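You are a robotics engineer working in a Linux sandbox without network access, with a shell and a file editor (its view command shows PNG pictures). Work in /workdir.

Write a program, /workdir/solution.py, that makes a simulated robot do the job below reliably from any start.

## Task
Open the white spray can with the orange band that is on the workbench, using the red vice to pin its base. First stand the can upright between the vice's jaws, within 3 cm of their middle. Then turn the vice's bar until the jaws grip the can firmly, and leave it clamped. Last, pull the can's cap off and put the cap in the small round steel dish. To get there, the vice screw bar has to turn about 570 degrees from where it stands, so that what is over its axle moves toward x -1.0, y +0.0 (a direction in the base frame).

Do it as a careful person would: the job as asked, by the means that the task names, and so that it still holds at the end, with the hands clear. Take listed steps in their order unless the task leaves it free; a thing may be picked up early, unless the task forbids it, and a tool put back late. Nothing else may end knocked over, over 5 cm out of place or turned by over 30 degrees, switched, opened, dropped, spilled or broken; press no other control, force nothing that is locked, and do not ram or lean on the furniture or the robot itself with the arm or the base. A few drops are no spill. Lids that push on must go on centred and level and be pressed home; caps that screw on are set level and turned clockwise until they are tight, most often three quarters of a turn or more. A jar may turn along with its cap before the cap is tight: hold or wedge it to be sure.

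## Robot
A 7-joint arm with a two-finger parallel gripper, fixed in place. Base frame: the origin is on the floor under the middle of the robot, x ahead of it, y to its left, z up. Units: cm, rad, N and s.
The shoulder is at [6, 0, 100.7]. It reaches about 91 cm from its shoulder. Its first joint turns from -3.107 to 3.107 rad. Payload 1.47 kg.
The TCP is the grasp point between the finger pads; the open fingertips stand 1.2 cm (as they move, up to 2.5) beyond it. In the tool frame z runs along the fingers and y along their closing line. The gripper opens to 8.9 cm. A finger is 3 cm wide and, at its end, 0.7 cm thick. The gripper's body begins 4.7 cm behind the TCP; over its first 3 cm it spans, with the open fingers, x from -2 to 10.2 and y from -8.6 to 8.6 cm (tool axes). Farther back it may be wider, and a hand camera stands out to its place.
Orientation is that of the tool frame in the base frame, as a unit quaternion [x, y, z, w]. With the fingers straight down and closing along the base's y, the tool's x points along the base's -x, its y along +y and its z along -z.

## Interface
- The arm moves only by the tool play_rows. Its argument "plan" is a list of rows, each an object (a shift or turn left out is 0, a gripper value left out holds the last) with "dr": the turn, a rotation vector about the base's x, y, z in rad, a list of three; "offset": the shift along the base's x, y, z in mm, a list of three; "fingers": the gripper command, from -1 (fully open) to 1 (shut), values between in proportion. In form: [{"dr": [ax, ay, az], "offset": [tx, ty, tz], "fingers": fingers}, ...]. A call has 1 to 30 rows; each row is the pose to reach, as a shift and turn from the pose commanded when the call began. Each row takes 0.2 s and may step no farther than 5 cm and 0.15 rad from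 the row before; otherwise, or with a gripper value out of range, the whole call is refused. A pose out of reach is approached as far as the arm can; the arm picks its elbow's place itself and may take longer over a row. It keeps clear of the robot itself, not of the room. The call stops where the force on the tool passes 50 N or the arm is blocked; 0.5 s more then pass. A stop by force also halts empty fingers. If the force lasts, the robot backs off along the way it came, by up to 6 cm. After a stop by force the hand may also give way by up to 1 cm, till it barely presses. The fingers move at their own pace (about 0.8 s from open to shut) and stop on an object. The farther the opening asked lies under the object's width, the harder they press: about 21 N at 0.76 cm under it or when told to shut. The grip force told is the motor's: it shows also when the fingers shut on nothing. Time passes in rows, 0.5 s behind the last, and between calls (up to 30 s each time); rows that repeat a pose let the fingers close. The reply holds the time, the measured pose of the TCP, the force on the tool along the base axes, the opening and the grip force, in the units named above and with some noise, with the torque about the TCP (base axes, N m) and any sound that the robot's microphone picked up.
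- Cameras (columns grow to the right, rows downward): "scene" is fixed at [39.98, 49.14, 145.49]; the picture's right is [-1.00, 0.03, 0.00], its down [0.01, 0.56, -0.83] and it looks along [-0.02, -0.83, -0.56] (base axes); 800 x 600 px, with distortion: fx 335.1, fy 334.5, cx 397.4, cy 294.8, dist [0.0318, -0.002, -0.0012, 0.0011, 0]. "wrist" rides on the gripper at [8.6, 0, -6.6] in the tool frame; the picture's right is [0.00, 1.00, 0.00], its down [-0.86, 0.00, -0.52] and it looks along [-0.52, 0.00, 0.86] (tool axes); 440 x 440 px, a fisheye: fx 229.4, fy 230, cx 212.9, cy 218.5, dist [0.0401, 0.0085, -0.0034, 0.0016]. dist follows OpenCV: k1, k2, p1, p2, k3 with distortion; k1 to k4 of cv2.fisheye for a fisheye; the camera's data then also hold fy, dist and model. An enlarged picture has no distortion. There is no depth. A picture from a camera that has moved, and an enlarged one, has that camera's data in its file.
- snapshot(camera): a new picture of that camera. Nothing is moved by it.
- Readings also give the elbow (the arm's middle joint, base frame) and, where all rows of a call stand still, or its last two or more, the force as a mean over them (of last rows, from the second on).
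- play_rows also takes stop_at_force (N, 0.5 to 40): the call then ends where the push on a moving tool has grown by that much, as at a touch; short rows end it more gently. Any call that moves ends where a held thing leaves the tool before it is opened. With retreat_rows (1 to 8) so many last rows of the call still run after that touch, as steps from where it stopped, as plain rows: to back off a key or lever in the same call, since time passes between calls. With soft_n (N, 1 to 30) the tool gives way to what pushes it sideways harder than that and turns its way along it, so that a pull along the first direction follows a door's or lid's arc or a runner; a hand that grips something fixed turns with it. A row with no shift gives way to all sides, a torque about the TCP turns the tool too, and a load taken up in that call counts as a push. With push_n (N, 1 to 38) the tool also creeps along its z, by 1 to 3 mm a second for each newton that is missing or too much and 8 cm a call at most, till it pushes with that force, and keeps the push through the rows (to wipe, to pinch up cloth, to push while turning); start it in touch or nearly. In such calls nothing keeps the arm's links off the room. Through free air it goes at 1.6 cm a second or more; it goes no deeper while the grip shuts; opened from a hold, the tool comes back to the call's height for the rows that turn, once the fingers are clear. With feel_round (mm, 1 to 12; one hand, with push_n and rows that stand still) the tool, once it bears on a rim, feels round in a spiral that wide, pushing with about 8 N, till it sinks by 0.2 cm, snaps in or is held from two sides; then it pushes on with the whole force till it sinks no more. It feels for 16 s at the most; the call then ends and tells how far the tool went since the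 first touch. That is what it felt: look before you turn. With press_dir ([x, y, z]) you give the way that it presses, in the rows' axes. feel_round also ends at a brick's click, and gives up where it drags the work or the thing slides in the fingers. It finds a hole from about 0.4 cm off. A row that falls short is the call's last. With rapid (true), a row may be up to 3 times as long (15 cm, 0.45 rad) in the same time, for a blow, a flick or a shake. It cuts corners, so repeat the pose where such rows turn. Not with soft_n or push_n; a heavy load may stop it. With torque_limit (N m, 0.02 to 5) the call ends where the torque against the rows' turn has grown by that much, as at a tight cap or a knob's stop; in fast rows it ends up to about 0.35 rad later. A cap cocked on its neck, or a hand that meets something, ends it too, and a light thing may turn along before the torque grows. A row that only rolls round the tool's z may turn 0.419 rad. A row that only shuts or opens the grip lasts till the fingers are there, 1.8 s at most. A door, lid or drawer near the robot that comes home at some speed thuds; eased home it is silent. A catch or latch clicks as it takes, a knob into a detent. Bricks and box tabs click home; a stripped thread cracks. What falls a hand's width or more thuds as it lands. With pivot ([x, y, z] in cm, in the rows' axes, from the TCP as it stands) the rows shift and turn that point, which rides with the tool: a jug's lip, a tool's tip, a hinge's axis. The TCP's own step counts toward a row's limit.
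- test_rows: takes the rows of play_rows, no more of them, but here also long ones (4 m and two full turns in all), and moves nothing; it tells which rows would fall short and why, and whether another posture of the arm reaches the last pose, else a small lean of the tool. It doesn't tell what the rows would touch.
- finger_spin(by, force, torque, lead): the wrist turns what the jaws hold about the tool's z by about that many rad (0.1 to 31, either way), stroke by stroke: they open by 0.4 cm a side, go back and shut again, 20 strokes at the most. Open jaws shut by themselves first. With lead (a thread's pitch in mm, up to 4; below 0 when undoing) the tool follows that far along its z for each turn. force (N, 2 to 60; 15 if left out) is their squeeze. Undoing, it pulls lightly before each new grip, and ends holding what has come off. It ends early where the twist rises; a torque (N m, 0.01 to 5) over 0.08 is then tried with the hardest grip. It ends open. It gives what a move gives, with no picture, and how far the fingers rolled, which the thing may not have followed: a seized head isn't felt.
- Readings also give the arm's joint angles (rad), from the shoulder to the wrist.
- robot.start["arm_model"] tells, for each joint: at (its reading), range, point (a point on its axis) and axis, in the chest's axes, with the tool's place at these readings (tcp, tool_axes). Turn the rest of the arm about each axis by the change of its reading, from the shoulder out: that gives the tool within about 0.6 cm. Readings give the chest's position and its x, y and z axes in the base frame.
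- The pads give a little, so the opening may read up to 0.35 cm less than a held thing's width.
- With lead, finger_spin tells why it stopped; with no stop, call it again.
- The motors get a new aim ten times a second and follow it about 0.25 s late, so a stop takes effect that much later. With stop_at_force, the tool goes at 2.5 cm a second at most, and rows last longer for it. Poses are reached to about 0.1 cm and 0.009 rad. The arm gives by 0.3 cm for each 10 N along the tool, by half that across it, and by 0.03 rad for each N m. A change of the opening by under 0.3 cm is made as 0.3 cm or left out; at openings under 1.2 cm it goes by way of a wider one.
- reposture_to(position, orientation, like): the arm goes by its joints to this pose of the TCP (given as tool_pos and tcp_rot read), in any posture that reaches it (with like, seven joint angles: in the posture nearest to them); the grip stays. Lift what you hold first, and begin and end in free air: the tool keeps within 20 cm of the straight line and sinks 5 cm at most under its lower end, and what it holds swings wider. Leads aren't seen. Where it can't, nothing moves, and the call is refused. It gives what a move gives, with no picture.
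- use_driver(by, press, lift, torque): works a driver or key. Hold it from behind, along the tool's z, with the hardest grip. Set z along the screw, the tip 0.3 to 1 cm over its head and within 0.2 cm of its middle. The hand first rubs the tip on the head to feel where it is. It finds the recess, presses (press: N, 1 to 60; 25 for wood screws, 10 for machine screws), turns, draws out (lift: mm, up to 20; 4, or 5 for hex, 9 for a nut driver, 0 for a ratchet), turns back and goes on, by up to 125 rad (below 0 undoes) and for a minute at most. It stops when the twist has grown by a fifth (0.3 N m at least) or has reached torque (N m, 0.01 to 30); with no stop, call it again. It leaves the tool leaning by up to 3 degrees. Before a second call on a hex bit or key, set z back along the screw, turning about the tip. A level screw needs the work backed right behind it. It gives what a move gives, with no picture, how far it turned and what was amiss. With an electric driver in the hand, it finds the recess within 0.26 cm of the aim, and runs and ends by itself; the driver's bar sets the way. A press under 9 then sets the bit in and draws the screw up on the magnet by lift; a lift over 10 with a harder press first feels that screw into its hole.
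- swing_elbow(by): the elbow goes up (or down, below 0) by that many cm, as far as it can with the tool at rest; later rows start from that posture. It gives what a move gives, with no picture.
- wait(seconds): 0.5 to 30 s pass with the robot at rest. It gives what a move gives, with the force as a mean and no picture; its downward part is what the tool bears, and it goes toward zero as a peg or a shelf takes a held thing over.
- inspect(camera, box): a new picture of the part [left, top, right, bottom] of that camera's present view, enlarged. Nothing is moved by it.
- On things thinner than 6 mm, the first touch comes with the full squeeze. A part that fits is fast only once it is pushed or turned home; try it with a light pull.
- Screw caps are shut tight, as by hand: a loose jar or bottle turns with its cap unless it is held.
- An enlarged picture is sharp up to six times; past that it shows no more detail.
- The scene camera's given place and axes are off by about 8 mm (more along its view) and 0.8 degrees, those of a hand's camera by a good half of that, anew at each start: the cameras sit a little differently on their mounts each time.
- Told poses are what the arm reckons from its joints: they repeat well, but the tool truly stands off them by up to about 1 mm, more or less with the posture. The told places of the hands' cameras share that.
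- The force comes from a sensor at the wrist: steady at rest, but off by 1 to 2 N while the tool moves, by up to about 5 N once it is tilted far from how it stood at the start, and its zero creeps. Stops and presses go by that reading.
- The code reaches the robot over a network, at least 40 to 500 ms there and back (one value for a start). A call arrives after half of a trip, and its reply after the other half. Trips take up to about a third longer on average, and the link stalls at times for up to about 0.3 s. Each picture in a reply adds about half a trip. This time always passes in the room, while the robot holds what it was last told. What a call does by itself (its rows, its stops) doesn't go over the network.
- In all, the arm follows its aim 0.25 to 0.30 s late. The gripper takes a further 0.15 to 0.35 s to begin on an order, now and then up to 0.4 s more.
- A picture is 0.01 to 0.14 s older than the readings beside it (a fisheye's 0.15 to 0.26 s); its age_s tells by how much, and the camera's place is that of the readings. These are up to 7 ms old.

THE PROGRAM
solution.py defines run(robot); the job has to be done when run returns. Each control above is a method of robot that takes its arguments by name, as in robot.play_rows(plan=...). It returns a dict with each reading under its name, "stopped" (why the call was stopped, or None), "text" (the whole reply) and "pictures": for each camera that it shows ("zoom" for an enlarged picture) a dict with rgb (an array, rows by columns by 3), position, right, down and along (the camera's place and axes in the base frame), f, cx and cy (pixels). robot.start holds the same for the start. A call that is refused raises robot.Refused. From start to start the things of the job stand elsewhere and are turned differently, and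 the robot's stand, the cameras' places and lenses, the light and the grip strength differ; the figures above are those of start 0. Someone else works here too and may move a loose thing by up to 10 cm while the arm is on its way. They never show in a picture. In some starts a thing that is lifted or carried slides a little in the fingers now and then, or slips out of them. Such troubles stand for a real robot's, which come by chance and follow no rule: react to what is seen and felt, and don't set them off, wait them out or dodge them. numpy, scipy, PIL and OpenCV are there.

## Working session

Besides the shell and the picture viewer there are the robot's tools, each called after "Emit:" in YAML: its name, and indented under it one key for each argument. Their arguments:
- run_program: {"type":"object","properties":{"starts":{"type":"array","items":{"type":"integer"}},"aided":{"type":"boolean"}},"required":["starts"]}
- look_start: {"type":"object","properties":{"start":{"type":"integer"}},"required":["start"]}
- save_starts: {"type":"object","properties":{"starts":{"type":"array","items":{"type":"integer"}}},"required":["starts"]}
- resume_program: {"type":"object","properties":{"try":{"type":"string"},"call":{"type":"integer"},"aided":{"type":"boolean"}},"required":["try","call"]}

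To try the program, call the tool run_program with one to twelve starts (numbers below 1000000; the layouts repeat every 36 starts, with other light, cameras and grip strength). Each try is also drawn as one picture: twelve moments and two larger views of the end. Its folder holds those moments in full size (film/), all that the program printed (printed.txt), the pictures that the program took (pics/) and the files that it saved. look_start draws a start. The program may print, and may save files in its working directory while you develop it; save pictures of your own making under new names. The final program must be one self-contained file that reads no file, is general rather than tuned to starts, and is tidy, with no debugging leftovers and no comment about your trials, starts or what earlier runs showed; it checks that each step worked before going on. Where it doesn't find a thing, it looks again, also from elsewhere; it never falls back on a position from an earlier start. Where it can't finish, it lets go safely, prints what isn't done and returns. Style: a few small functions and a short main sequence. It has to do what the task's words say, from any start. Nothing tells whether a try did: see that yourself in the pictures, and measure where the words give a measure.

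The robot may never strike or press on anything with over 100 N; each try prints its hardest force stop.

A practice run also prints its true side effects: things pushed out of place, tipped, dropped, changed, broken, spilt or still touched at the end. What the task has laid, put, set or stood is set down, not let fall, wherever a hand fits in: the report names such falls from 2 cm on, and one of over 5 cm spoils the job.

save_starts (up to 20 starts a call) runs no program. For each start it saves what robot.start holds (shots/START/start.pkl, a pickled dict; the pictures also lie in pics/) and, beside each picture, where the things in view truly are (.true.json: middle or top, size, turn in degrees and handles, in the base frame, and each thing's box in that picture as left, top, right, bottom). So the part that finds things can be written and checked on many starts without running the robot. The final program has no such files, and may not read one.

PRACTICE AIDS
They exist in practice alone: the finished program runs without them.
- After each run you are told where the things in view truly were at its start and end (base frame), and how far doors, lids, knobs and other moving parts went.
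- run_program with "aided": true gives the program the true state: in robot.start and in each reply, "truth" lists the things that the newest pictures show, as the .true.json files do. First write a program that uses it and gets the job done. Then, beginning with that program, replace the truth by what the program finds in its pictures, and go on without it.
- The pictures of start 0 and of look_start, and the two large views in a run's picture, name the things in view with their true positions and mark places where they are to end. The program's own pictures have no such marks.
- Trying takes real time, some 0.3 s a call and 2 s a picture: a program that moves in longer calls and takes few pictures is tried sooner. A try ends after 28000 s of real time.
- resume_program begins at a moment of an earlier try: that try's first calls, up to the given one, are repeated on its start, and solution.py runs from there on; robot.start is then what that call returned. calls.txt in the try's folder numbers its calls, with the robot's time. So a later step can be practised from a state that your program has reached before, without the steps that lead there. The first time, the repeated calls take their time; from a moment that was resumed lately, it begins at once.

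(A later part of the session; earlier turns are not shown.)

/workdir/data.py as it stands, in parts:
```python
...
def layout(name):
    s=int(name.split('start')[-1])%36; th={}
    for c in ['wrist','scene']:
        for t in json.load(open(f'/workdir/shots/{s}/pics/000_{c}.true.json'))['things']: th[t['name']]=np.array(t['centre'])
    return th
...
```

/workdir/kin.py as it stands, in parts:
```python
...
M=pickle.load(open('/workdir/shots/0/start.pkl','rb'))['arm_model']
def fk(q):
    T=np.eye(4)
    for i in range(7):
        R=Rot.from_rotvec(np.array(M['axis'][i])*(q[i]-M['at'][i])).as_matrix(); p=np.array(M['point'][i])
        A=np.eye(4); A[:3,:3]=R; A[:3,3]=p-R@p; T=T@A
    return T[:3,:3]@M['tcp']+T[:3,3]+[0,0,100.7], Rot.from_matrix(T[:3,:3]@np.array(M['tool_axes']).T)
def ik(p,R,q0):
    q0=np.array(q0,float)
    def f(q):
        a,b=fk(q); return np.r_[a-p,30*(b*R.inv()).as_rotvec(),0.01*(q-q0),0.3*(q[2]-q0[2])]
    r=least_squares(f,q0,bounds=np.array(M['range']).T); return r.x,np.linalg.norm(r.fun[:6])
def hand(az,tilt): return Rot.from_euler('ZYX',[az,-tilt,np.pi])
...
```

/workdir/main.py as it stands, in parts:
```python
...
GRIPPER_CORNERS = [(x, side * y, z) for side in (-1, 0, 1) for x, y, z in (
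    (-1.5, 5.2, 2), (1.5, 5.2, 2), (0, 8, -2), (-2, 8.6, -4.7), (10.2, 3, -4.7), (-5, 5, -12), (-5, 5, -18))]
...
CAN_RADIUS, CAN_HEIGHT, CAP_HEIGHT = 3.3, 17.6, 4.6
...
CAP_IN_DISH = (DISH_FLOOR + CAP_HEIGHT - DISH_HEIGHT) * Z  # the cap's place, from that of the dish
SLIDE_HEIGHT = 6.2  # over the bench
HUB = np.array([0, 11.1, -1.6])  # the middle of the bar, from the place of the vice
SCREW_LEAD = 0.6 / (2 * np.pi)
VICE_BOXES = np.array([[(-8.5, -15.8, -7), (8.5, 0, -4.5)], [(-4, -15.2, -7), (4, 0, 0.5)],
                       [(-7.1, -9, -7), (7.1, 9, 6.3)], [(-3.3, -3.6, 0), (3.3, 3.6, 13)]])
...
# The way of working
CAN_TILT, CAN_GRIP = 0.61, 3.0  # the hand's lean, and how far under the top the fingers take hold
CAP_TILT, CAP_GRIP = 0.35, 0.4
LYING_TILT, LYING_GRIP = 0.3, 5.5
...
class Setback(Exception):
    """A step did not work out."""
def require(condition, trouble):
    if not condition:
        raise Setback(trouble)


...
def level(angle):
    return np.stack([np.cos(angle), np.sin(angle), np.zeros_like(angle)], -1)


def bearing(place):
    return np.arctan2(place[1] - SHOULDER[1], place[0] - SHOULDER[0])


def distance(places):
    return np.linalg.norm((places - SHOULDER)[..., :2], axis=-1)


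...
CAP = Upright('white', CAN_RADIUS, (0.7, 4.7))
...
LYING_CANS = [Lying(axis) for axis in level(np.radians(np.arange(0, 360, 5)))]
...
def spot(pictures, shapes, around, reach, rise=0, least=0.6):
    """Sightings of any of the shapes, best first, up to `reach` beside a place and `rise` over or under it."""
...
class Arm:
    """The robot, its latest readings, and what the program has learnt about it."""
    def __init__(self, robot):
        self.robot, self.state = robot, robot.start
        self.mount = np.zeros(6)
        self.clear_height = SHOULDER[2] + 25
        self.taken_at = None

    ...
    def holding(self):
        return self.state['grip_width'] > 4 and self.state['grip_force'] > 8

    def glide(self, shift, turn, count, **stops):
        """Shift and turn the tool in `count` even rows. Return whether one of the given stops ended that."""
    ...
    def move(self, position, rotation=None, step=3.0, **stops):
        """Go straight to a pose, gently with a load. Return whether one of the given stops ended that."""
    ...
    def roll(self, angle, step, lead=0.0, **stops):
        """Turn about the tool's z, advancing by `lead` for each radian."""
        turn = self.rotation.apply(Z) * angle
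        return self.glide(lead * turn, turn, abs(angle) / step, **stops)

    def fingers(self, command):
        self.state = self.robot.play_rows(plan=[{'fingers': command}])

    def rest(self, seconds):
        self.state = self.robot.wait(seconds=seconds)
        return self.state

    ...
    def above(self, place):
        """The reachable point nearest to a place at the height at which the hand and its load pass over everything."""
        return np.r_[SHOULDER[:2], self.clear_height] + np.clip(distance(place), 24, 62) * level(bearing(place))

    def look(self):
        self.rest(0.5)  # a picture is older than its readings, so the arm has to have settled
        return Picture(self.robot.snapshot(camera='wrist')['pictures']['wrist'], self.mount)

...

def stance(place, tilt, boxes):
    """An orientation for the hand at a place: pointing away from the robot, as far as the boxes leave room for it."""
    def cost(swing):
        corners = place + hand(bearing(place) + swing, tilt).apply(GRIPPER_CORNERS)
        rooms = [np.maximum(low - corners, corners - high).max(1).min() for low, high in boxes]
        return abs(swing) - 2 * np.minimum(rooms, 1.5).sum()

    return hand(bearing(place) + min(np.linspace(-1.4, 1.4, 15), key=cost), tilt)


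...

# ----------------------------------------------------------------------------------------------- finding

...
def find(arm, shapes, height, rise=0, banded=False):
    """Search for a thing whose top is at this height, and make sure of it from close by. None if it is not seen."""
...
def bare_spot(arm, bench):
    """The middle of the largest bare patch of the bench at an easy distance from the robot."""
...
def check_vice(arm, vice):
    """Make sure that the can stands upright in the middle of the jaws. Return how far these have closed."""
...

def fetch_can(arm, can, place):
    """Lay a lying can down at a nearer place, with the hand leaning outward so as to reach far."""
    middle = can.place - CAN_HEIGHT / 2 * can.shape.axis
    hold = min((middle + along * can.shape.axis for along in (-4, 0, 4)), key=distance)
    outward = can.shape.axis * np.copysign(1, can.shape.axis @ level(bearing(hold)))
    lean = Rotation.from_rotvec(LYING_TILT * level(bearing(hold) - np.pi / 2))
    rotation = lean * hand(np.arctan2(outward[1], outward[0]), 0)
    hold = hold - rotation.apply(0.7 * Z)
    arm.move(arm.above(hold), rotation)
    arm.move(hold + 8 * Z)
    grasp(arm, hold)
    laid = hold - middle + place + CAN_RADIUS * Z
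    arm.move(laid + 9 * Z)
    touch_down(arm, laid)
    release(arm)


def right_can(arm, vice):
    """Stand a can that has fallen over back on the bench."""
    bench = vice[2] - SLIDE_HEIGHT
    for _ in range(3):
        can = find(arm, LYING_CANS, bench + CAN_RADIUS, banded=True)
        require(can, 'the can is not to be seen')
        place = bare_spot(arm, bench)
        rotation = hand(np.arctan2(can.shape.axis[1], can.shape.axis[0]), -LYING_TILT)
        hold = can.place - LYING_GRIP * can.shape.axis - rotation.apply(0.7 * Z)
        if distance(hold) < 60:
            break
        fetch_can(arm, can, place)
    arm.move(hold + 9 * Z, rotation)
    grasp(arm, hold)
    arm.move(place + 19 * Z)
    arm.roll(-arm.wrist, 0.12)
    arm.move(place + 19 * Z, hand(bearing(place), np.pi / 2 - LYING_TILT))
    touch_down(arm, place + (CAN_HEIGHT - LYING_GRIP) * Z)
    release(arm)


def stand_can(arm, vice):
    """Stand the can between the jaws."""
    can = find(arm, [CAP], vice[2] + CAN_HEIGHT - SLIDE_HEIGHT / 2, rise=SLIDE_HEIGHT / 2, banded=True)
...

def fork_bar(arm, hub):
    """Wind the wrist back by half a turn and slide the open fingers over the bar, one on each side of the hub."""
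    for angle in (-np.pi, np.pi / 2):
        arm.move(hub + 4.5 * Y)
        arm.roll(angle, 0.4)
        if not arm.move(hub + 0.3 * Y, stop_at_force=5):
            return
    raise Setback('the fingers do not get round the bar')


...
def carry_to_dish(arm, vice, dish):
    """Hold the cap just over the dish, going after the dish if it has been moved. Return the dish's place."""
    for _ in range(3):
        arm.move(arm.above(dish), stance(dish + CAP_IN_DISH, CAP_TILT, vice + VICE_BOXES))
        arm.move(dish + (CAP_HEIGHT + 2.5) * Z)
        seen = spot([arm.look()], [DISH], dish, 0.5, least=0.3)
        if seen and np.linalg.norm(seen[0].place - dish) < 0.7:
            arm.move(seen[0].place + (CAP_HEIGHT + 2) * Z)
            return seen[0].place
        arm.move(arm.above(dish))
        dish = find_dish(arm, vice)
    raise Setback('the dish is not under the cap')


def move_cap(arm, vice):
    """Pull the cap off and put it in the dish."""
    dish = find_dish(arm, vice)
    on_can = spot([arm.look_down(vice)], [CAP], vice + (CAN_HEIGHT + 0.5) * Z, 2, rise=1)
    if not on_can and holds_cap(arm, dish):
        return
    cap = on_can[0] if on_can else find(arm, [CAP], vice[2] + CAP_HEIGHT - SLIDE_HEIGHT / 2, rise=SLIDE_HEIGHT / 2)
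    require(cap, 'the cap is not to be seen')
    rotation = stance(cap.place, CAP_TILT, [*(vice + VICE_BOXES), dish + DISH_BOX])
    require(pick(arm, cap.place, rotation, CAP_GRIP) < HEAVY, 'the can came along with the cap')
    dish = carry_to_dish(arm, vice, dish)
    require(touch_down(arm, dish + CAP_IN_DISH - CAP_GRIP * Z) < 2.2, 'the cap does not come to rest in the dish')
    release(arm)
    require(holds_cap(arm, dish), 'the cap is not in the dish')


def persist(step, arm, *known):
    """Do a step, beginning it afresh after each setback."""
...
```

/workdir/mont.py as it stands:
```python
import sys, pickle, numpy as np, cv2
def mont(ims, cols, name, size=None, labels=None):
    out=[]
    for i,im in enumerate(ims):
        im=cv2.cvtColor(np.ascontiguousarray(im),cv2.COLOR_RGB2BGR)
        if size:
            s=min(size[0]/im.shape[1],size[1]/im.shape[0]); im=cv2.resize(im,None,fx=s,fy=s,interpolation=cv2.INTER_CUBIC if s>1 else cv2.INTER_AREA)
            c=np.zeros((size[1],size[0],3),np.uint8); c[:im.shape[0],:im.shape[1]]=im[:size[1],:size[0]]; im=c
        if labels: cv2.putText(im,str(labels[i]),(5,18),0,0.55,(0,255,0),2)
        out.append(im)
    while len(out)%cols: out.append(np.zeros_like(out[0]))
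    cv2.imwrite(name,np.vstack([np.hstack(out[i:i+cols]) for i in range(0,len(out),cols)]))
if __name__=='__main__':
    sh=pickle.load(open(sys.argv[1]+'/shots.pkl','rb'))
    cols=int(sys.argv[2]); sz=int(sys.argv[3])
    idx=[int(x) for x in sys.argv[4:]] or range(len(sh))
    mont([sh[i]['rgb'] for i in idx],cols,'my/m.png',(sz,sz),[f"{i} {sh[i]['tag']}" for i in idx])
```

```bash
cd /workdir && f(){ grep -n "pick\|grasp\|touch_down\|release\|stand_can t\|right_can<stand_can t\|WEIGHT\|carry\|holds_cap\|sag\|##" $1/log.txt | grep -v "look_down" | sed -E 's/ J \[[^]]*\]//; s/MOVE //' | cut -c1-230; }; f runs/015_start110; echo; f runs/015_start116 | head -12
```

```text
13:move<pick<pick<stand_can t 41.9 p [55.79, -37.03, 119.37] F [-0.5, -0.2, -0.1] T [0.01, -0.07, 0.04] w 8.87 0.1 None
14:move<pick<pick<stand_can t 43.3 p [56.96, -38.04, 110.01] F [-0.2, 0.1, 0.0] T [-0.01, -0.03, 0.0] w 8.87 0.1 None
15:SPOT pick<pick<stand_can Upright-white pics [8] around [ 57.02 -38.03 105.96] 1 0.5 -> [ 56.92 -37.99 105.68] 1.00 cpu 0.0
16:move<pick<pick<stand_can t 45.2 p [56.92, -37.99, 108.7] F [0.3, 0.0, -0.4] T [-0.02, 0.01, -0.01] w 8.87 0.1 None
17:move<grasp<pick<pick t 49.7 p [56.91, -38.01, 102.58] F [0.2, 0.3, 0.2] T [-0.03, 0.05, -0.02] w 8.87 0.1 None
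18:move<grasp<pick<pick t 55.2 p [57.0, -38.06, 108.7] F [0.3, 0.1, -2.5] T [-0.03, 0.0, -0.02] w 6.59 28.0 None
19:move<pick<pick<stand_can t 57.4 p [55.68, -37.0, 119.29] F [0.6, 0.3, -2.9] T [-0.07, 0.03, -0.06] w 6.59 27.4 None
20:SPOT sag<pick<pick<stand_can Upright-white pics [9] around [ 55.7  -37.01 119.32] 0.5 3 ->  cpu 0.2
21:WEIGHT 2.60
22:move<stand_can t 61.8 p [56.43, -20.27, 119.41] F [0.1, 0.3, 0.4] T [-0.03, 0.03, -0.02] w 1.52 0.0 stopped in row 12: the held thing left the tool; the commanded pose is now the measured one ##heard: thud, thud
23:release<let_go t 67.3 p [56.42, -20.29, 127.43] F [-0.1, 0.7, -0.4] T [-0.1, -0.03, -0.06] w 8.87 0.0 None
24:move<release<let_go t 69.3 p [56.37, -20.23, 119.39] F [-0.6, 0.2, 0.1] T [-0.02, -0.08, 0.0] w 8.87 0.2 None
52:move<fetch_can<right_can<stand_can t 180.9 p [51.4, -42.31, 119.36] F [0.2, 0.5, -0.4] T [-0.09, 0.02, -0.02] w 8.87 0.1 None
53:move<fetch_can<right_can<stand_can t 183.0 p [56.98, -47.48, 100.03] F [0.0, 0.2, -0.6] T [-0.05, 0.0, -0.01] w 8.87 0.0 None
54:move<grasp<fetch_can<right_can t 186.8 p [57.02, -47.45, 92.09] F [0.1, 0.3, 0.3] T [-0.03, 0.03, -0.01] w 8.87 0.0 None
55:move<grasp<fetch_can<right_can t 192.3 p [56.97, -47.5, 98.0] F [0.4, 0.6, -2.2] T [-0.03, 0.06, -0.04] w 6.59 26.6 None
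56:move<fetch_can<right_can<stand_can t 195.8 p [48.44, -30.05, 101.0] F [0.4, 0.4, -1.9] T [0.03, 0.07, -0.03] w 6.59 26.9 None
57:move<touch_down<fetch_can<right_can t 203.4 p [48.38, -29.99, 92.09] F [-0.1, 0.3, -1.4] T [-0.08, 0.02, -0.03] w 6.55 26.2 stopped in row 2: the force on the tool changed by as much as was asked; the commanded pose now lies on
58:release<fetch_can<right_can<stand_can t 206.8 p [48.4, -29.99, 100.09] F [0.3, 0.7, -0.5] T [-0.11, 0.03, -0.05] w 7.75 0.1 None
59:move<release<fetch_can<right_can t 210.7 p [48.36, -30.01, 119.34] F [0.3, 0.8, -0.3] T [-0.12, 0.05, -0.02] w 8.87 0.0 None
66:move<right_can<stand_can t 261.3 p [49.46, -37.68, 100.85] F [-0.2, 0.5, 0.2] T [-0.08, -0.04, -0.01] w 8.87 0.1 None
67:move<grasp<right_can<stand_can t 265.4 p [49.51, -37.72, 92.19] F [-0.1, 0.3, 0.0] T [-0.05, -0.02, -0.01] w 8.87 0.2 None
68:move<grasp<right_can<stand_can t 271.0 p [49.55, -37.69, 98.04] F [-0.1, 0.3, -1.9] T [-0.16, -0.02, -0.02] w 6.52 27.6 None
69:move<right_can<stand_can t 273.4 p [40.52, -37.18, 107.04] F [-0.5, 0.2, -1.7] T [-0.14, -0.06, -0.04] w 6.52 28.0 None
70:roll<right_can<stand_can t 275.0 p [40.51, -37.21, 107.06] F [-0.3, 0.2, -1.2] T [-0.16, -0.1, -0.02] w 6.52 27.5 None
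71:move<right_can<stand_can t 278.2 p [40.59, -37.23, 107.02] F [1.2, 0.9, -3.1] T [-0.13, -0.02, -0.23] w 6.52 27.1 None
72:move<touch_down<right_can<stand_can t 283.5 p [40.56, -37.25, 100.53] F [0.7, 0.6, -1.2] T [-0.07, 0.0, -0.13] w 6.52 27.1 stopped in row 24: the force on the tool changed by as much as was asked; the commanded pose now lies on
73:release<right_can<stand_can t 287.6 p [40.61, -37.26, 108.5] F [0.6, 0.7, -0.5] T [-0.08, -0.01, -0.15] w 7.75 0.1 None
74:move<release<right_can<stand_can t 291.0 p [40.53, -37.24, 119.32] F [0.2, 0.3, -0.3] T [-0.05, 0.04, -0.03] w 8.87 0.1 None
75:release<let_go t 295.6 p [40.62, -37.23, 127.32] F [0.3, -0.1, -0.1] T [0.01, 0.05, -0.02] w 8.87 0.1 None
76:move<release<let_go t 297.6 p [40.55, -37.2, 119.37] F [0.1, 0.2, 0.2] T [-0.02, 0.02, -0.03] w 8.87 0.1 None
82:move<pick<pick<stand_can t 309.5 p [41.98, -38.96, 119.34] F [0.0, 0.0, 0.0] T [-0.01, 0.02, 0.0] w 8.87 0.0 None
83:move<pick<pick<stand_can t 310.9 p [41.9, -38.99, 110.07] F [0.1, 0.2, -0.2] T [-0.03, 0.01, -0.02] w 8.87 0.1 None
84:SPOT pick<pick<stand_can Upright-white pics [32] around [ 41.94 -38.94 106.05] 1 0.5 -> [ 41.9  -38.88 105.71] 0.96 cpu 0.0
85:move<pick<pick<stand_can t 312.8 p [41.89, -38.88, 108.71] F [0.1, 0.5, -0.1] T [-0.06, 0.02, -0.04] w 8.87 0.0 None
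86:move<grasp<pick<pick t 317.3 p [41.88, -38.87, 102.62] F [0.3, 0.7, 0.1] T [-0.07, 0.05, -0.06] w 8.87 0.1 None
87:move<grasp<pick<pick t 323.0 p [41.94, -38.87, 108.79] F [0.1, 0.4, -2.5] T [-0.08, -0.01, -0.04] w 6.52 27.7 None
88:move<pick<pick<stand_can t 325.3 p [41.89, -38.95, 119.31] F [0.4, 0.8, -2.2] T [-0.11, 0.04, -0.09] w 6.52 27.8 None
89:SPOT sag<pick<pick<stand_can Upright-white pics [33] around [ 41.89 -38.95 119.32] 0.5 3 ->  cpu 0.1
90:WEIGHT 2.20
91:move<stand_can t 332.2 p [57.04, -6.2, 119.34] F [-0.3, -0.2, -2.0] T [0.02, -0.03, 0.02] w 6.52 27.6 None
92:move<touch_down<stand_can t 340.8 p [57.01, -6.24, 108.86] F [-0.2, 0.3, -1.5] T [-0.08, 0.01, -0.05] w 6.52 27.3 stopped in row 8: the force on the tool changed by as much as was asked; the commanded pose now lies on the row's
93:release<stand_can t 344.2 p [57.03, -6.29, 116.86] F [-0.4, 0.2, -0.5] T [-0.02, -0.09, -0.02] w 7.75 0.0 None
94:move<release<stand_can t 346.6 p [56.99, -6.23, 119.4] F [-0.1, 0.8, 0.6] T [-0.11, 0.01, -0.06] w 8.87 0.0 None
136:move<pick<pick<move_cap t 453.4 p [57.19, -6.66, 119.44] F [0.2, 1.2, 0.3] T [-0.16, 0.05, -0.07] w 8.87 0.2 None
137:move<pick<pick<move_cap t 454.4 p [57.05, -6.75, 115.86] F [0.2, 0.8, -0.1] T [-0.11, 0.04, -0.04] w 8.87 0.1 None
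138:SPOT pick<pick<move_cap Upright-white pics [41] around [ 57.15  -6.7  111.9 ] 1 0.5 -> [ 57.15  -6.69 112.09] 0.98 cpu 0.0
139:move<pick<pick<move_cap t 456.4 p [57.19, -6.7, 115.13] F [0.0, 0.5, 0.0] T [-0.06, 0.02, -0.02] w 8.87 0.0 None
140:move<grasp<pick<pick t 459.8 p [57.19, -6.67, 111.71] F [0.3, 0.3, 0.0] T [-0.04, 0.06, -0.01] w 8.87 0.0 None
141:move<grasp<pick<pick t 465.3 p [57.14, -6.67, 117.59] F [0.1, 0.0, -0.7] T [-0.01, 0.01, -0.01] w 6.59 27.8 None ##heard: pop
142:move<pick<pick<move_cap t 466.3 p [57.16, -6.75, 119.45] F [0.3, 0.5, -0.4] T [-0.07, 0.05, -0.04] w 6.59 1.5 None
144:move<touch_down<let_go t 474.0 p [57.19, -6.7, 111.84] F [0.2, 0.6, 0.3] T [-0.08, 0.07, -0.05] w 6.59 27.2 stopped in row 22: the force on the tool changed by as much as was asked; the commanded pose now lies on the row's lin
145:release<let_go t 477.5 p [57.1, -6.59, 119.9] F [-0.1, 0.3, -0.2] T [-0.04, -0.02, -0.03] w 7.81 0.1 None
146:move<release<let_go t 479.5 p [57.1, -6.65, 119.34] F [0.3, 0.8, -0.1] T [-0.1, 0.05, -0.05] w 8.87 0.0 None
154:move<pick<pick<move_cap t 497.5 p [57.13, -6.76, 119.38] F [0.0, 0.4, -0.5] T [-0.05, 0.0, -0.02] w 8.87 0.0 None
155:move<pick<pick<move_cap t 498.4 p [57.19, -6.72, 116.02] F [0.1, 0.9, -0.3] T [-0.12, 0.02, -0.05] w 8.87 0.1 None
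156:SPOT pick<pick<move_cap Upright-white pics [46] around [ 57.17  -6.72 112.01] 1 0.5 -> [ 57.16  -6.71 112.19] 1.00 cpu 0.0
157:move<pick<pick<move_cap t 500.4 p [57.19, -6.74, 115.13] F [0.3, 0.6, -0.4] T [-0.08, 0.03, -0.02] w 8.87 0.0 None
158:move<grasp<pick<pick t 503.8 p [57.16, -6.68, 111.77] F [-0.1, 0.7, -0.4] T [-0.09, -0.02, -0.04] w 8.87 0.1 None
159:move<grasp<pick<pick t 509.5 p [57.13, -6.75, 117.81] F [0.2, 0.7, -0.7] T [-0.09, 0.03, -0.05] w 6.59 28.2 None
160:move<pick<pick<move_cap t 510.5 p [57.16, -6.64, 119.33] F [0.2, 0.3, -0.6] T [-0.06, 0.01, -0.02] w 6.59 27.5 None
161:SPOT sag<pick<pick<move_cap Upright-white pics [47] around [ 57.15  -6.64 116.76] 0.5 3 -> [ 57.25  -6.64 119.89] 0.77 cpu 0.1
162:WEIGHT 0.30
163:move<carry_to_dish<move_cap t 519.5 p [39.43, -52.27, 119.39] F [0.2, 1.0, 0.0] T [-0.13, 0.06, -0.05] w 6.59 27.1 None
164:move<carry_to_dish<move_cap t 523.1 p [40.8, -54.28, 97.47] F [0.3, 0.7, -0.4] T [-0.1, 0.06, -0.03] w 6.59 27.3 None
165:SPOT carry_to_dish<move_cap Upright-grey pics [48] around [ 40.75 -54.28  90.36] 0.5 0 -> [ 40.83 -54.31  90.36] 0.56 cpu 0.0
166:move<carry_to_dish<move_cap t 525.0 p [40.82, -54.28, 96.93] F [0.5, 0.9, -0.3] T [-0.12, 0.09, -0.05] w 6.59 27.8 None
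167:move<touch_down<move_cap t 529.0 p [40.8, -54.34, 92.88] F [0.1, 1.3, 0.0] T [-0.16, 0.01, -0.04] w 6.59 27.8 stopped in row 17: the force on the tool changed by as much as was asked; the commanded pose now lies on the row's l
168:release<move_cap t 532.5 p [40.8, -54.31, 100.87] F [0.1, 1.2, -0.5] T [-0.2, 0.0, -0.04] w 7.81 0.1 None
169:move<release<move_cap t 535.8 p [39.5, -52.2, 119.44] F [0.0, 1.0, 0.3] T [-0.13, 0.01, -0.03] w 8.87 0.1 None
172:SPOT holds_cap<move_cap Upright-white pics [49, 50] around [ 40.83 -54.31  93.06] 0.5 0 -> [ 40.89 -54.32  93.06] 0.88 cpu 0.1
173:SPOT holds_cap<move_cap Upright-grey pics [49, 50] around [ 40.83 -54.31  90.36] 0.5 0 -> [ 40.79 -54.1   90.36] 0.75 cpu 0.0

13:move<pick<pick<stand_can t 42.3 p [52.04, -37.86, 119.15] F [-0.4, -0.2, -0.4] T [0.0, -0.12, -0.01] w 8.87 0.0 None
14:move<pick<pick<stand_can t 43.7 p [51.98, -37.95, 109.77] F [-0.2, -0.2, -0.2] T [0.01, -0.05, -0.02] w 8.87 0.0 None
15:SPOT pick<pick<stand_can Upright-white pics [8] around [ 52.02 -37.91 105.72] 1 0.5 -> [ 51.93 -37.9  105.46] 1.00 cpu 0.0
16:move<pick<pick<stand_can t 45.8 p [51.99, -37.86, 108.45] F [0.2, -0.2, -0.1] T [0.02, -0.01, -0.05] w 8.87 0.1 None
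17:move<grasp<pick<pick t 50.3 p [51.92, -37.91, 102.4] F [0.2, -0.2, -0.4] T [0.0, -0.03, -0.04] w 8.87 0.0 None
18:move<grasp<pick<pick t 56.1 p [51.94, -37.94, 108.52] F [0.1, -0.3, -2.3] T [0.02, -0.02, -0.03] w 6.57 26.4 None
19:move<pick<pick<stand_can t 58.5 p [52.02, -37.88, 119.14] F [0.1, -0.1, -0.2] T [0.01, -0.01, -0.05] w 5.52 0.0 stopped in row 8: the held thing left the tool; the commanded pose is now the measured one ##heard: thud
20:release<let_go t 64.1 p [52.01, -37.86, 127.13] F [0.2, -0.2, -0.3] T [0.0, -0.01, -0.06] w 8.87 0.1 None
21:move<release<let_go t 66.3 p [51.98, -37.85, 119.13] F [0.1, 0.2, 0.0] T [-0.03, 0.0, -0.03] w 8.87 0.0 None
61:release<let_go t 443.1 p [33.87, -4.23, 127.11] F [0.2, 0.0, -0.3] T [0.0, 0.0, 0.0] w 8.87 0.0 None
62:move<release<let_go t 445.1 p [33.83, -4.21, 119.25] F [0.0, 0.1, 0.1] T [-0.02, -0.01, 0.0] w 8.87 0.0 None
105:release<let_go t 832.8 p [33.96, -4.13, 127.26] F [0.8, 0.1, -0.5] T [-0.01, 0.08, -0.02] w 8.87 0.0 None
```

```bash
cd /workdir && cat kin.py; grep -l "left the tool\|slid\|slipp" runs/0*/printed.txt runs/0*/log.txt | cut -d/ -f2 | sort -u | tr '\n' ' '; python3 - <<'E'
from data import *
np.set_printoptions(precision=0,suppress=True,linewidth=200)
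o=[]
for s in range(36):
    L=layout(f'start{s}'); v=L['vice jaw']+[0,-3.4,-0.8]
    o.append(f"{s}: v{v[:2]} c{(L['brake cleaner can']-v)[:2]} d{(L['sample dish']-v)[:2] if 'sample dish' in L else None}")
print(); print('\n'.join(' | '.join(o[i:i+3]) for i in range(0,36,3)))
E
```

```text
import pickle, numpy as np
from scipy.spatial.transform import Rotation as Rot
from scipy.optimize import least_squares
M=pickle.load(open('/workdir/shots/0/start.pkl','rb'))['arm_model']
def fk(q):
    T=np.eye(4)
    for i in range(7):
        R=Rot.from_rotvec(np.array(M['axis'][i])*(q[i]-M['at'][i])).as_matrix(); p=np.array(M['point'][i])
        A=np.eye(4); A[:3,:3]=R; A[:3,3]=p-R@p; T=T@A
    return T[:3,:3]@M['tcp']+T[:3,3]+[0,0,100.7], Rot.from_matrix(T[:3,:3]@np.array(M['tool_axes']).T)
def ik(p,R,q0):
    q0=np.array(q0,float)
    def f(q):
        a,b=fk(q); return np.r_[a-p,30*(b*R.inv()).as_rotvec(),0.01*(q-q0),0.3*(q[2]-q0[2])]
    r=least_squares(f,q0,bounds=np.array(M['range']).T); return r.x,np.linalg.norm(r.fun[:6])
def hand(az,tilt): return Rot.from_euler('ZYX',[az,-tilt,np.pi])
if __name__=='__main__':
    np.set_printoptions(precision=2,suppress=True)
    print(hand(0.3,0.5).as_matrix())
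    for p,az,t in [((38,-22,125),-0.6,30),((40,-20,128),-0.53,30),((47,-1.4,109),0,30),((47,-1.4,109),0,45),((55.4,-45.7,116),-0.75,30),((29.4,-16.3,93),-0.6,20),((29.4,-16.3,93),-1.6,20),((44.5,-57.4,100),-0.98,20)]:
        print(p,az,t,*ik(np.array(p),hand(az,np.radians(t)),[az,0,0,1.5,0,1.5,0]))
    for p in [(47,20,92.6),(57,10,92.6),(47,0,92.6),(52,5,92.6)]:
        print(p,*ik(np.array(p),hand(-np.pi/2,np.pi/2),[0.6,0.7,0,1.7,-1.2,2,2]))
003_start0 005_start0 006_start0 009_start44 011_start110 011_start114 011_start116 011_start120 014_start120 015_start110 015_start116 
0: v[52. -6.] c[ -1. -28.] d[-17. -17.] | 1: v[47. -1.] c[  0. -32.] d[ -0. -21.] | 2: v[57. -6.] c[  0. -32.] d[-16. -48.]
3: v[ 47. -11.] c[  0. -32.] d[-14. -21.] | 4: v[47. -1.] c[  0. -32.] d[-18. -15.] | 5: v[47. -1.] c[  0. -32.] d[-15. -48.]
6: v[47. -1.] c[  0. -32.] d[-13. -42.] | 7: v[52. -6.] c[ -2. -23.] d[-15. -12.] | 8: v[52. -6.] c[  0. -32.] d[-10. -44.]
9: v[ 47. -11.] c[  0. -32.] d[-11. -25.] | 10: v[ 57. -11.] c[  0. -32.] d[-16. -37.] | 11: v[52. -1.] c[  0. -32.] d[-14. -16.]
12: v[57. -6.] c[  0. -32.] d[-13. -30.] | 13: v[52. -6.] c[  0. -32.] d[-13. -49.] | 14: v[47. -6.] c[  0. -32.] d[ -6. -21.]
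15: v[52. -6.] c[  0. -32.] d[-13. -40.] | 16: v[47. -1.] c[  0. -32.] d[-12. -29.] | 17: v[57. -6.] c[  0. -32.] d[-12. -51.]
18: v[52. -6.] c[ -1. -40.] d[-14. -47.] | 19: v[52. -6.] c[  0. -32.] d[-10. -46.] | 20: v[52. -6.] c[  0. -32.] d[-18. -19.]
21: v[57. -6.] c[  0. -32.] d[-14. -13.] | 22: v[ 47. -11.] c[  0. -32.] d[-15. -24.] | 23: v[ 52. -11.] c[  0. -32.] d[-10. -42.]
24: v[47. -1.] c[ -1. -38.] d[-16. -45.] | 25: v[52. -6.] c[  0. -32.] d[-17. -37.] | 26: v[ 52. -11.] c[  0. -32.] d[-14. -49.]
27: v[52. -6.] c[ -1. -31.] d[ -8. -45.] | 28: v[47. -1.] c[  0. -32.] d[-15. -37.] | 29: v[52. -6.] c[  0. -32.] d[ -8. -44.]
30: v[ 57. -11.] c[ -2. -34.] d[-16. -22.] | 31: v[52. -6.] c[  0. -32.] d[-16. -30.] | 32: v[52. -6.] c[  0. -32.] d[-14. -50.]
33: v[57. -6.] c[  0. -32.] d[-18. -15.] | 34: v[52. -6.] c[  0. -32.] d[-16. -35.] | 35: v[52. -1.] c[ -1. -36.] d[-13. -37.]
```

```bash
cd /workdir && cat > k2.py <<'E'
from kin import *
np.set_printoptions(precision=2,suppress=True,linewidth=200)
print(np.array(M['range']).T)
def pts(q):
    T=np.eye(4); o=[]
    for i in range(7):
        R=Rot.from_rotvec(np.array(M['axis'][i])*(q[i]-M['at'][i])).as_matrix(); p=np.array(M['point'][i])
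        o.append(T[:3,:3]@p+T[:3,3]+[0,0,100.7])
        A=np.eye(4); A[:3,:3]=R; A[:3,3]=p-R@p; T=T@A
    return np.array(o)
def follow(q,a,b,n=25):
    (p0,R0),(p1,R1)=a,b; w=(R1*R0.inv()).as_rotvec(); e=0; d=0
    for s in np.linspace(0,1,n):
        p=p0+(p1-p0)*s; R=Rot.from_rotvec(w*s)*R0; q0=q.copy()
        def f(q):
            a,b=fk(q); return np.r_[a-p,30*(b*R.inv()).as_rotvec(),0.2*(q-q0)]
        r=least_squares(f,q,bounds=np.array(M['range']).T); q=r.x; e=max(e,np.linalg.norm(r.fun[:6])); d=max(d,abs(q-q0).max())
    return q,e,d
for h in (0.3,0.6,0.9):
  for v in ((47,-1.2),(57,-11.2),(47,-11.2)):
    c=np.array([v[0],v[1]-32]); az=np.arctan2(c[1],c[0]-6)
    P=[(np.r_[c,119.3],hand(az,0.35)),(np.r_[c,119.3],hand(h,1.37)),(np.r_[c,97],hand(h,1.37)),(np.r_[v,112],hand(h,1.37)),(np.r_[v,103.3],hand(h,1.37))]
    q,_=ik(*P[0],[az,0,0,1.5,0,1.5,0]); print(h,v)
    for i,(a,b) in enumerate(zip(P,P[1:])):
        q,e,d=follow(q,a,b,12)
        if i in (1,3): print('   ',b[0],q,f'{e:.2f} {d:.2f}','elbow',pts(q)[3].round(0),'wrist',pts(q)[5].round(0))
E
python3 k2.py
```

```text
[[-3.05 -2.02 -3.05 -0.05 -3.05 -1.66 -3.05]
 [ 3.05  2.06  3.05  3.16  3.05  3.11  3.05]]
0.3 (47, -1.2)
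    [ 47.  -33.2  97. ] [-0.52  0.25 -0.63  2.23  1.63  1.44 -2.41] 0.00 0.05 elbow [ 14.  -8. 128.] wrist [ 23. -35. 107.]
    [ 47.   -1.2 103.3] [-0.32 -0.72  0.13  2.89  2.18  0.66 -2.31] 0.00 0.04 elbow [ -8.   5. 126.] wrist [ 23.  -3. 113.]
0.3 (57, -11.2)
    [ 57.  -43.2  97. ] [-1.23  0.6   0.27  1.68  1.46  1.15 -2.23] 0.00 0.05 elbow [ 14. -19. 122.] wrist [ 33. -44. 106.]
    [ 57.  -11.2 103.3] [-1.02 -0.23  0.55  2.5   2.05  0.94 -2.33] 0.00 0.03 elbow [  7.   3. 130.] wrist [ 33. -13. 113.]
0.3 (47, -11.2)
    [ 47.  -43.2  97. ] [-1.1   0.46 -0.12  1.87  1.5   1.43 -2.31] 0.00 0.05 elbow [ 13. -16. 125.] wrist [ 23. -45. 107.]
    [ 47.  -11.2 103.3] [-0.85 -0.54  0.19  2.79  1.86  1.05 -2.24] 0.00 0.03 elbow [ -0.   9. 128.] wrist [ 23. -12. 113.]
0.6 (47, -1.2)
    [ 47.  -33.2  97. ] [-0.76  0.43 -0.45  1.95  1.42  1.7  -2.39] 0.00 0.05 elbow [ 16. -13. 125.] wrist [ 25. -42. 107.]
    [ 47.   -1.2 103.3] [-0.46 -0.55 -0.01  2.8   1.73  1.05 -2.25] 0.00 0.03 elbow [ -4.   5. 128.] wrist [ 24.  -9. 113.]
0.6 (57, -11.2)
    [ 57.  -43.2  97. ] [-1.29  0.84  0.36  1.31  1.13  1.4  -2.08] 0.00 0.06 elbow [ 15. -24. 117.] wrist [ 34. -51. 106.]
    [ 57.  -11.2 103.3] [-1.21 -0.05  0.6   2.35  1.68  1.19 -2.28] 0.00 0.02 elbow [ 10.  -2. 130.] wrist [ 35. -20. 113.]
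0.6 (47, -11.2)
    [ 47.  -43.2  97. ] [-1.22  0.67 -0.    1.53  1.26  1.66 -2.24] 0.00 0.05 elbow [ 14. -21. 120.] wrist [ 24. -51. 107.]
    [ 47.  -11.2 103.3] [-1.02 -0.31  0.19  2.6   1.55  1.38 -2.28] 0.00 0.02 elbow [  5.   4. 130.] wrist [ 25. -20. 113.]
0.9 (47, -1.2)
    [ 47.  -33.2  97. ] [-0.91  0.63 -0.3   1.61  1.23  1.91 -2.37] 0.00 0.05 elbow [ 18. -18. 121.] wrist [ 28. -48. 107.]
    [ 47.   -1.2 103.3] [-0.59 -0.29 -0.03  2.6   1.45  1.39 -2.29] 0.00 0.02 elbow [  3.   2. 130.] wrist [ 28. -16. 113.]
0.9 (57, -11.2)
    [ 57.  -43.2  97. ] [-1.32  1.51  1.41  0.51 -0.03  1.71 -1.62] 2.88 0.07 elbow [ 18. -27. 102.] wrist [ 36. -57. 102.]
    [ 57.  -11.2 103.3] [-1.93  1.27  1.65  2.22  0.11  0.61 -1.5 ] 0.00 0.02 elbow [  1. -28. 110.] wrist [ 36. -26. 108.]
0.9 (47, -11.2)
    [ 47.  -43.2  97. ] [-1.46  1.01  0.49  1.07  0.81  1.78 -2.05] 0.12 0.24 elbow [ 11. -27. 112.] wrist [ 27. -57. 105.]
    [ 47.  -11.2 103.3] [-1.54 -0.08  0.67  2.36  1.32  1.62 -2.33] 0.00 0.02 elbow [  9.  -2. 130.] wrist [ 28. -26. 113.]
```

View /workdir/start0/pics/000_scene.png

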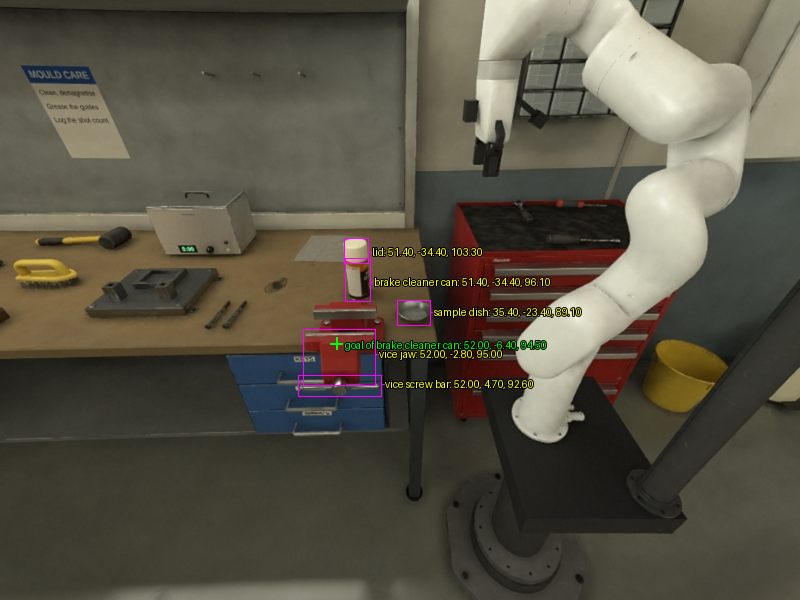

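```bash
cd /workdir && cp main.py main_v2.py && grep -h "touch_down<stand_can" runs/01[0-5]*/log.txt | sed -E 's/.* p \[[^,]*,[^,]*, ([0-9.]*)\].*/\1/' | tr '\n' ' '; python3 - <<'E'
s=open('main.py').read()
def sub(a,b,new):
    global s
    i=s.index(a); j=s.index(b,i); s=s[:i]+new+s[j:]
def rep(a,b):
    global s
    assert s.count(a)==1,(a,s.count(a)); s=s.replace(a,b)
rep("HUB = np","ANVIL, JAW_TOP = np.array([0, -13, 0.3]), np.array([0, 0, 6.2])  # from the place of the vice\nHUB = np")
rep("CAN_TILT, CAN_GRIP = 0.61, 3.0","CAN_TILT, CAN_GRIP = 1.37, 8.0")
rep("HEAVY = ","CAN_SWING = 0.9  # the hand's turn from pointing away from the robot: it keeps the wrist high over the bench\nCLEARANCE = 1.6  # under the can as it is carried\nHEAVY = ")
sub("def stance(","# ----------------------------------------------------------------------------------------------- finding",'''def stance(place, tilt, boxes, swing=0, play=1.4):
    """An orientation for the hand at a place, turned off the given swing only as far as the boxes call for."""
    def cost(turn):
        corners = place + hand(bearing(place) + swing + turn, tilt).apply(GRIPPER_CORNERS)
        rooms = [np.maximum(low - corners, corners - high).max(1).min() for low, high in boxes]
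        return abs(turn) - 2 * np.minimum(rooms, 1.5).sum()

    return hand(bearing(place) + swing + min(np.linspace(-play, play, 15), key=cost), tilt)


def hold_at(place, rotation):
    """The position of the tool at which a place is well inside the pads, and clear of the gripper's body."""
    return place - rotation.apply(0.7 * Z)


def grasp(arm, place):
    """Feel the way down to a place in the can or cap, take hold of it and pull it straight up."""
    position = hold_at(place, arm.rotation)
    require(not arm.move(position, stop_at_force=5), 'the fingers met something on the way down')
    arm.refuge = position, arm.rotation
    arm.fingers(1)
    require(arm.holding and abs(arm.state['grip_width'] - 2 * CAN_RADIUS) < 0.45, 'the fingers missed their hold')
    width = arm.state['grip_width']
    require(not arm.move(position + 6 * Z, step=0.4, stop_at_force=40), 'what is held does not come free')
    require(arm.state['grip_width'] > width - 0.25, 'the load hangs by its edge')


def sag(arm, depth):
    """How far a cap that was taken `depth` under its top is seen to have slid down in the fingers."""
    held = arm.position - hold_at(0, arm.rotation)
    seen = spot([arm.look()], [CAP], held + 2 * Z, 0.5, rise=4, least=0.7)
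    return held[2] + depth - seen[0].place[2] if seen else 0


def pick(arm, top, rotation, depth):
    """Take hold `depth` under the top of the cap, after a last look at it, and lift. Return the weight."""
    arm.move(arm.above(top), rotation)
    arm.move(hold_at(top, rotation) + 4 * Z)
    seen = spot([arm.look()], [CAP], top, 1, rise=0.5)
    require(seen, 'what was to be picked up is no longer there')
    arm.move(hold_at(seen[0].place, rotation) + 3 * Z)
    unloaded = arm.rest(1)['wrist_force'][2]
    grasp(arm, seen[0].place - depth * Z)
    require(sag(arm, depth) < SLID, 'the load has slid down in the fingers')
    return unloaded - arm.state['wrist_force'][2]


def touch_down(arm, position):
    """Lower the load until it bears on something. Return how far over the given position the tool is then."""
    require(arm.move(position - 1.2 * Z, step=0.3, stop_at_force=3.5), 'the load finds nothing to stand on')
    return arm.position[2] - position[2]


def release(arm):
    """Open the fingers a little, draw them off upward, and open them fully."""
    arm.fingers(-0.75 if arm.holding else -1)
    lift = np.clip(arm.clear_height - arm.position[2], 0, 12)
    arm.glide(lift * Z, np.zeros(3), lift)
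    arm.fingers(-1)
    arm.move(arm.above(arm.position), hand(arm.rotation.as_euler('ZYX')[0], CAP_TILT))


def let_go(arm):
    """Put what is held down at the last safe place that it has passed, and get the open hand clear."""
    arm.rest(1)
    if arm.holding:
        position, rotation = arm.refuge
        height = max(arm.position[2], position[2] + 6) + 2.5
        with suppress(Setback):
            arm.move(np.r_[arm.position[:2], height])
            arm.move(np.r_[position[:2], height], rotation, stop_at_force=5)
            touch_down(arm, position)
    release(arm)


''')
rep("self.taken_at = None","self.gripping, self.refuge = False, None  # the refuge is a pose at which the load can be put down")
rep("return self.state['grip_width'] > 4 and self.state['grip_force'] > 8","return self.gripping and self.state['grip_width'] > 4")
rep("""        self.state = self.robot.play_rows(plan=[{'fingers': command}])
""","""        self.state = self.robot.play_rows(plan=[{'fingers': command}])
        self.gripping = command > 0
""")
rep("CAP_TILT, CAP_GRIP = 0.35, 0.4","CAP_TILT, CAP_GRIP = 0.35, 1.05")
rep("HEAVY = ","SLID = 1.2  # a load that has slid down by more is taken afresh\nHEAVY = ")
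sub("def fetch_can(","def fork_bar(",'''def fetch_can(arm, can, place):
    """Lay a lying can down at a nearer place, with the hand leaning outward so as to reach far."""
    middle = can.place - CAN_HEIGHT / 2 * can.shape.axis
    hold = min((middle + along * can.shape.axis for along in (-4, 0, 4)), key=distance)
    outward = can.shape.axis * np.copysign(1, can.shape.axis @ level(bearing(hold)))
    lean = Rotation.from_rotvec(LYING_TILT * level(bearing(hold) - np.pi / 2))
    rotation = lean * hand(np.arctan2(outward[1], outward[0]), 0)
    arm.move(arm.above(hold), rotation)
    arm.move(hold_at(hold, rotation) + 8 * Z)
    grasp(arm, hold)
    laid = hold_at(hold - middle + place + CAN_RADIUS * Z, rotation)
    arm.move(laid + 9 * Z)
    touch_down(arm, laid)
    release(arm)


def right_can(arm, vice):
    """Stand a can that has fallen over back on the bench."""
    bench = vice[2] - SLIDE_HEIGHT
    for _ in range(3):
        can = find(arm, LYING_CANS, bench + CAN_RADIUS, banded=True)
        require(can, 'the can is not to be seen')
        place = bare_spot(arm, bench)
        hold = can.place - LYING_GRIP * can.shape.axis
        if distance(hold) < 60:
            break
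        fetch_can(arm, can, place)
    rotation = hand(np.arctan2(can.shape.axis[1], can.shape.axis[0]), -LYING_TILT)
    arm.move(hold_at(hold, rotation) + 9 * Z, rotation)
    grasp(arm, hold)
    arm.move(place + 19 * Z)
    arm.roll(-arm.wrist, 0.12)
    arm.move(place + 19 * Z, hand(bearing(place), np.pi / 2 - LYING_TILT))
    touch_down(arm, place + (CAN_HEIGHT - LYING_GRIP) * Z)
    release(arm)


def carry_over(arm, surface):
    """Feel the way to just over a surface, so low that a can that slips comes to stand between the fingers."""
    rotation = hand(bearing(surface) + CAN_SWING, CAN_TILT)
    position = hold_at(surface + (CLEARANCE + CAN_HEIGHT - CAN_GRIP) * Z, rotation)
    arm.move(np.r_[arm.position[:2], position[2]], step=0.5)
    require(sag(arm, CAN_GRIP) < SLID, 'the can has slid down in the fingers')
    require(not arm.move(position, rotation, step=0.5, stop_at_force=3), 'the can drags')


def stand_can(arm, vice):
    """Stand the can between the jaws."""
    can = find(arm, [CAP], vice[2] + CAN_HEIGHT - SLIDE_HEIGHT / 2, rise=SLIDE_HEIGHT / 2, banded=True)
    if not can:
        right_can(arm, vice)
        raise Setback('the can had fallen over')
    pick(arm, can.place, stance(can.place - CAN_GRIP * Z, CAN_TILT, vice + VICE_BOXES[:3], CAN_SWING, 0.35), CAN_GRIP)
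    if can.place[1] < vice[1] + ANVIL[1] - 2:
        carry_over(arm, vice + ANVIL)
        arm.refuge = arm.position - CLEARANCE * Z, arm.rotation
    for aside in (0, 0.35, -0.35):
        carry_over(arm, vice + JAW_TOP + aside * Y)
        early = touch_down(arm, arm.position - JAW_TOP - CLEARANCE * Z)
        if early < 4.5 or early - sag(arm, CAN_GRIP) < 4.5:
            break
    else:
        raise Setback('the can does not go between the jaws')
    release(arm)
    check_vice(arm, vice)


''')
rep("""    require(touch_down(arm, dish + CAP_IN_DISH - CAP_GRIP * Z) < 2.2, 'the cap does not come to rest in the dish')
""","""    seated = hold_at(dish + CAP_IN_DISH - CAP_GRIP * Z, arm.rotation)
    require(touch_down(arm, seated) < 2.2, 'the cap does not come to rest in the dish')
""")
rep("""    for _ in range(3):
        arm.move(arm.above(dish), stance""","""    for _ in range(3):
        arm.move(arm.above(arm.position))
        arm.move(arm.above(dish), stance""")
rep("arm.move(seen[0].place + (CAP_HEIGHT + 2) * Z)","arm.move(hold_at(seen[0].place + (CAP_HEIGHT + 1.4) * Z, arm.rotation))")
open('main.py','w').write(s)
E
cat > first.py <<'E'

_whole = _run
def _run(robot):
    global TRIES
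    TRIES = 4
    arm = Arm(robot)
    def right_can_off(arm, vice): raise KeyError('can not standing')
    globals()['right_can'] = right_can_off
    try: persist(stand_can, arm, persist(find_vice, arm))
    except (Setback, KeyError) as e: print('FAILED', e)
E
cat main.py devwrap.py first.py > solution.py; python3 -c "import solution"
```

```text
108.81 108.79 108.83 108.86 108.6 109.39 108.8 
```

Emit:
run_program:
  starts: [110,116,109]
  aided: true

```text
start 110: the program ran to its end; ended at 251 s after 147 calls; force stops 0; side effects: lubricant can tipped; picture: runs/016_start110/film.png
truly, at the start (base frame, cm): brake cleaner can middle [57.0, -38.0, 96.1], turned 0.0 degrees; vice jaw middle [57.0, -2.8, 95.0], slid to 7.2 (shut 0.0, open 8.0); vice screw bar middle [57.0, 4.7, 92.6], turned to 4320.0 degrees (shut 0.0, open 200.0); sample dish middle [40.8, -54.2, 89.1], turned -127.0 degrees; lid middle [57.0, -38.0, 103.3], turned 0.0 degrees
truly, at the end (base frame, cm): brake cleaner can middle [72.4, -34.0, 91.3], turned -71.0 degrees; vice jaw middle [57.0, -2.8, 95.0], slid to 7.2 (shut 0.0, open 8.0); vice screw bar middle [57.0, 4.7, 92.6], turned to 4320.0 degrees (shut 0.0, open 200.0); sample dish middle [40.8, -54.2, 89.1], turned -127.0 degrees
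truly, parts that move: vice jaw slides from 0 (shut) to 80 (open) mm: 72 at the start, 72 to 72 on the way, 72 at the end; vice screw bar turns from 0 (shut) to 200 (open) degrees: 4320 at the start, 4320 to 4320 on the way, 4320 at the end; keys drawer slides from 0 (shut) to 408 (open) mm: 0 at the start, 0 to 0 on the way, 0 at the end; springs drawer slides from 0 (shut) to 408 (open) mm: 0 at the start, 0 to 0 on the way, 0 at the end
stand_can: the can drags
stand_can: the can drags
stand_can: stopped in row 5: the held thing left the tool; the commanded pose is now the measured one
FAILED 'can not standing'

start 116: the program ran to its end; ended at 285 s after 145 calls; force stops 0; side effects: lubricant can is still touched; picture: runs/016_start116/film.png
truly, at the start (base frame, cm): brake cleaner can middle [52.0, -38.0, 96.1], turned 0.0 degrees; vice jaw middle [52.0, -2.8, 95.0], slid to 7.2 (shut 0.0, open 8.0); vice screw bar middle [52.0, 4.7, 92.6], turned to 4320.0 degrees (shut 0.0, open 200.0); sample dish middle [42.2, -50.3, 89.1], turned -170.0 degrees; lid middle [52.0, -38.0, 103.3], turned 0.0 degrees
truly, at the end (base frame, cm): brake cleaner can middle [51.9, -22.2, 104.5], turned 18.0 degrees; vice jaw middle [52.0, -2.8, 95.0], slid to 7.2 (shut 0.0, open 8.0); vice screw bar middle [52.0, 4.7, 92.6], turned to 4320.0 degrees (shut 0.0, open 200.0); sample dish middle [42.2, -50.3, 89.1], turned -170.0 degrees; lid middle [51.9, -22.1, 111.8], turned 18.0 degrees; keys drawer middle [65.0, -34.4, 75.2], slid to 0.0 (shut 0.0, open 40.8); long ejector pin middle [85.2, -25.0, 88.7], turned -5.0 degrees; long ejector pin middle [89.8, -25.0, 88.7], turned -4.0 degrees
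truly, parts that move: vice jaw slides from 0 (shut) to 80 (open) mm: 72 at the start, 72 to 72 on the way, 72 at the end; vice screw bar turns from 0 (shut) to 200 (open) degrees: 4320 at the start, 4320 to 4320 on the way, 4320 at the end; keys drawer slides from 0 (shut) to 408 (open) mm: 0 at the start, 0 to 0 on the way, 0 at the end; springs drawer slides from 0 (shut) to 408 (open) mm: 0 at the start, 0 to 0 on the way, 0 at the end
stand_can: the can drags
stand_can: the can drags
stand_can: the can drags
stand_can: the can drags
FAILED gave up after 4 attempts

start 109: the program ran to its end; ended at 310 s after 143 calls; force stops 0; side effects: lubricant can is still touched; picture: runs/016_start109/film.png
truly, at the start (base frame, cm): brake cleaner can middle [47.0, -33.0, 96.1], turned 0.0 degrees; vice jaw middle [47.0, 2.2, 95.0], slid to 7.2 (shut 0.0, open 8.0); vice screw bar middle [47.0, 9.7, 92.6], turned to 4320.0 degrees (shut 0.0, open 200.0); sample dish middle [46.6, -22.1, 89.1], turned -173.0 degrees; lid middle [47.0, -33.0, 103.3], turned 0.0 degrees
truly, at the end (base frame, cm): brake cleaner can middle [47.0, -18.3, 103.8], turned 20.0 degrees; vice jaw middle [47.0, 2.2, 95.0], slid to 7.2 (shut 0.0, open 8.0); vice screw bar middle [47.0, 9.7, 92.6], turned to 4320.0 degrees (shut 0.0, open 200.0); sample dish middle [46.6, -22.1, 89.1], turned -173.0 degrees; lid middle [46.9, -18.3, 111.0], turned 20.0 degrees; keys drawer middle [60.0, -29.4, 75.2], slid to 0.0 (shut 0.0, open 40.8); long ejector pin middle [80.2, -20.0, 88.7], turned -5.0 degrees; long ejector pin middle [84.8, -20.0, 88.7], turned -4.0 degrees
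truly, parts that move: vice jaw slides from 0 (shut) to 80 (open) mm: 72 at the start, 72 to 72 on the way, 72 at the end; vice screw bar turns from 0 (shut) to 200 (open) degrees: 4320 at the start, 4320 to 4320 on the way, 4320 at the end; keys drawer slides from 0 (shut) to 408 (open) mm: 0 at the start, 0 to 0 on the way, 0 at the end; springs drawer slides from 0 (shut) to 408 (open) mm: 0 at the start, 0 to 0 on the way, 0 at the end
stand_can: the can drags
stand_can: the can drags
stand_can: the can has slid down in the fingers
stand_can: the can drags
FAILED gave up after 4 attempts
```

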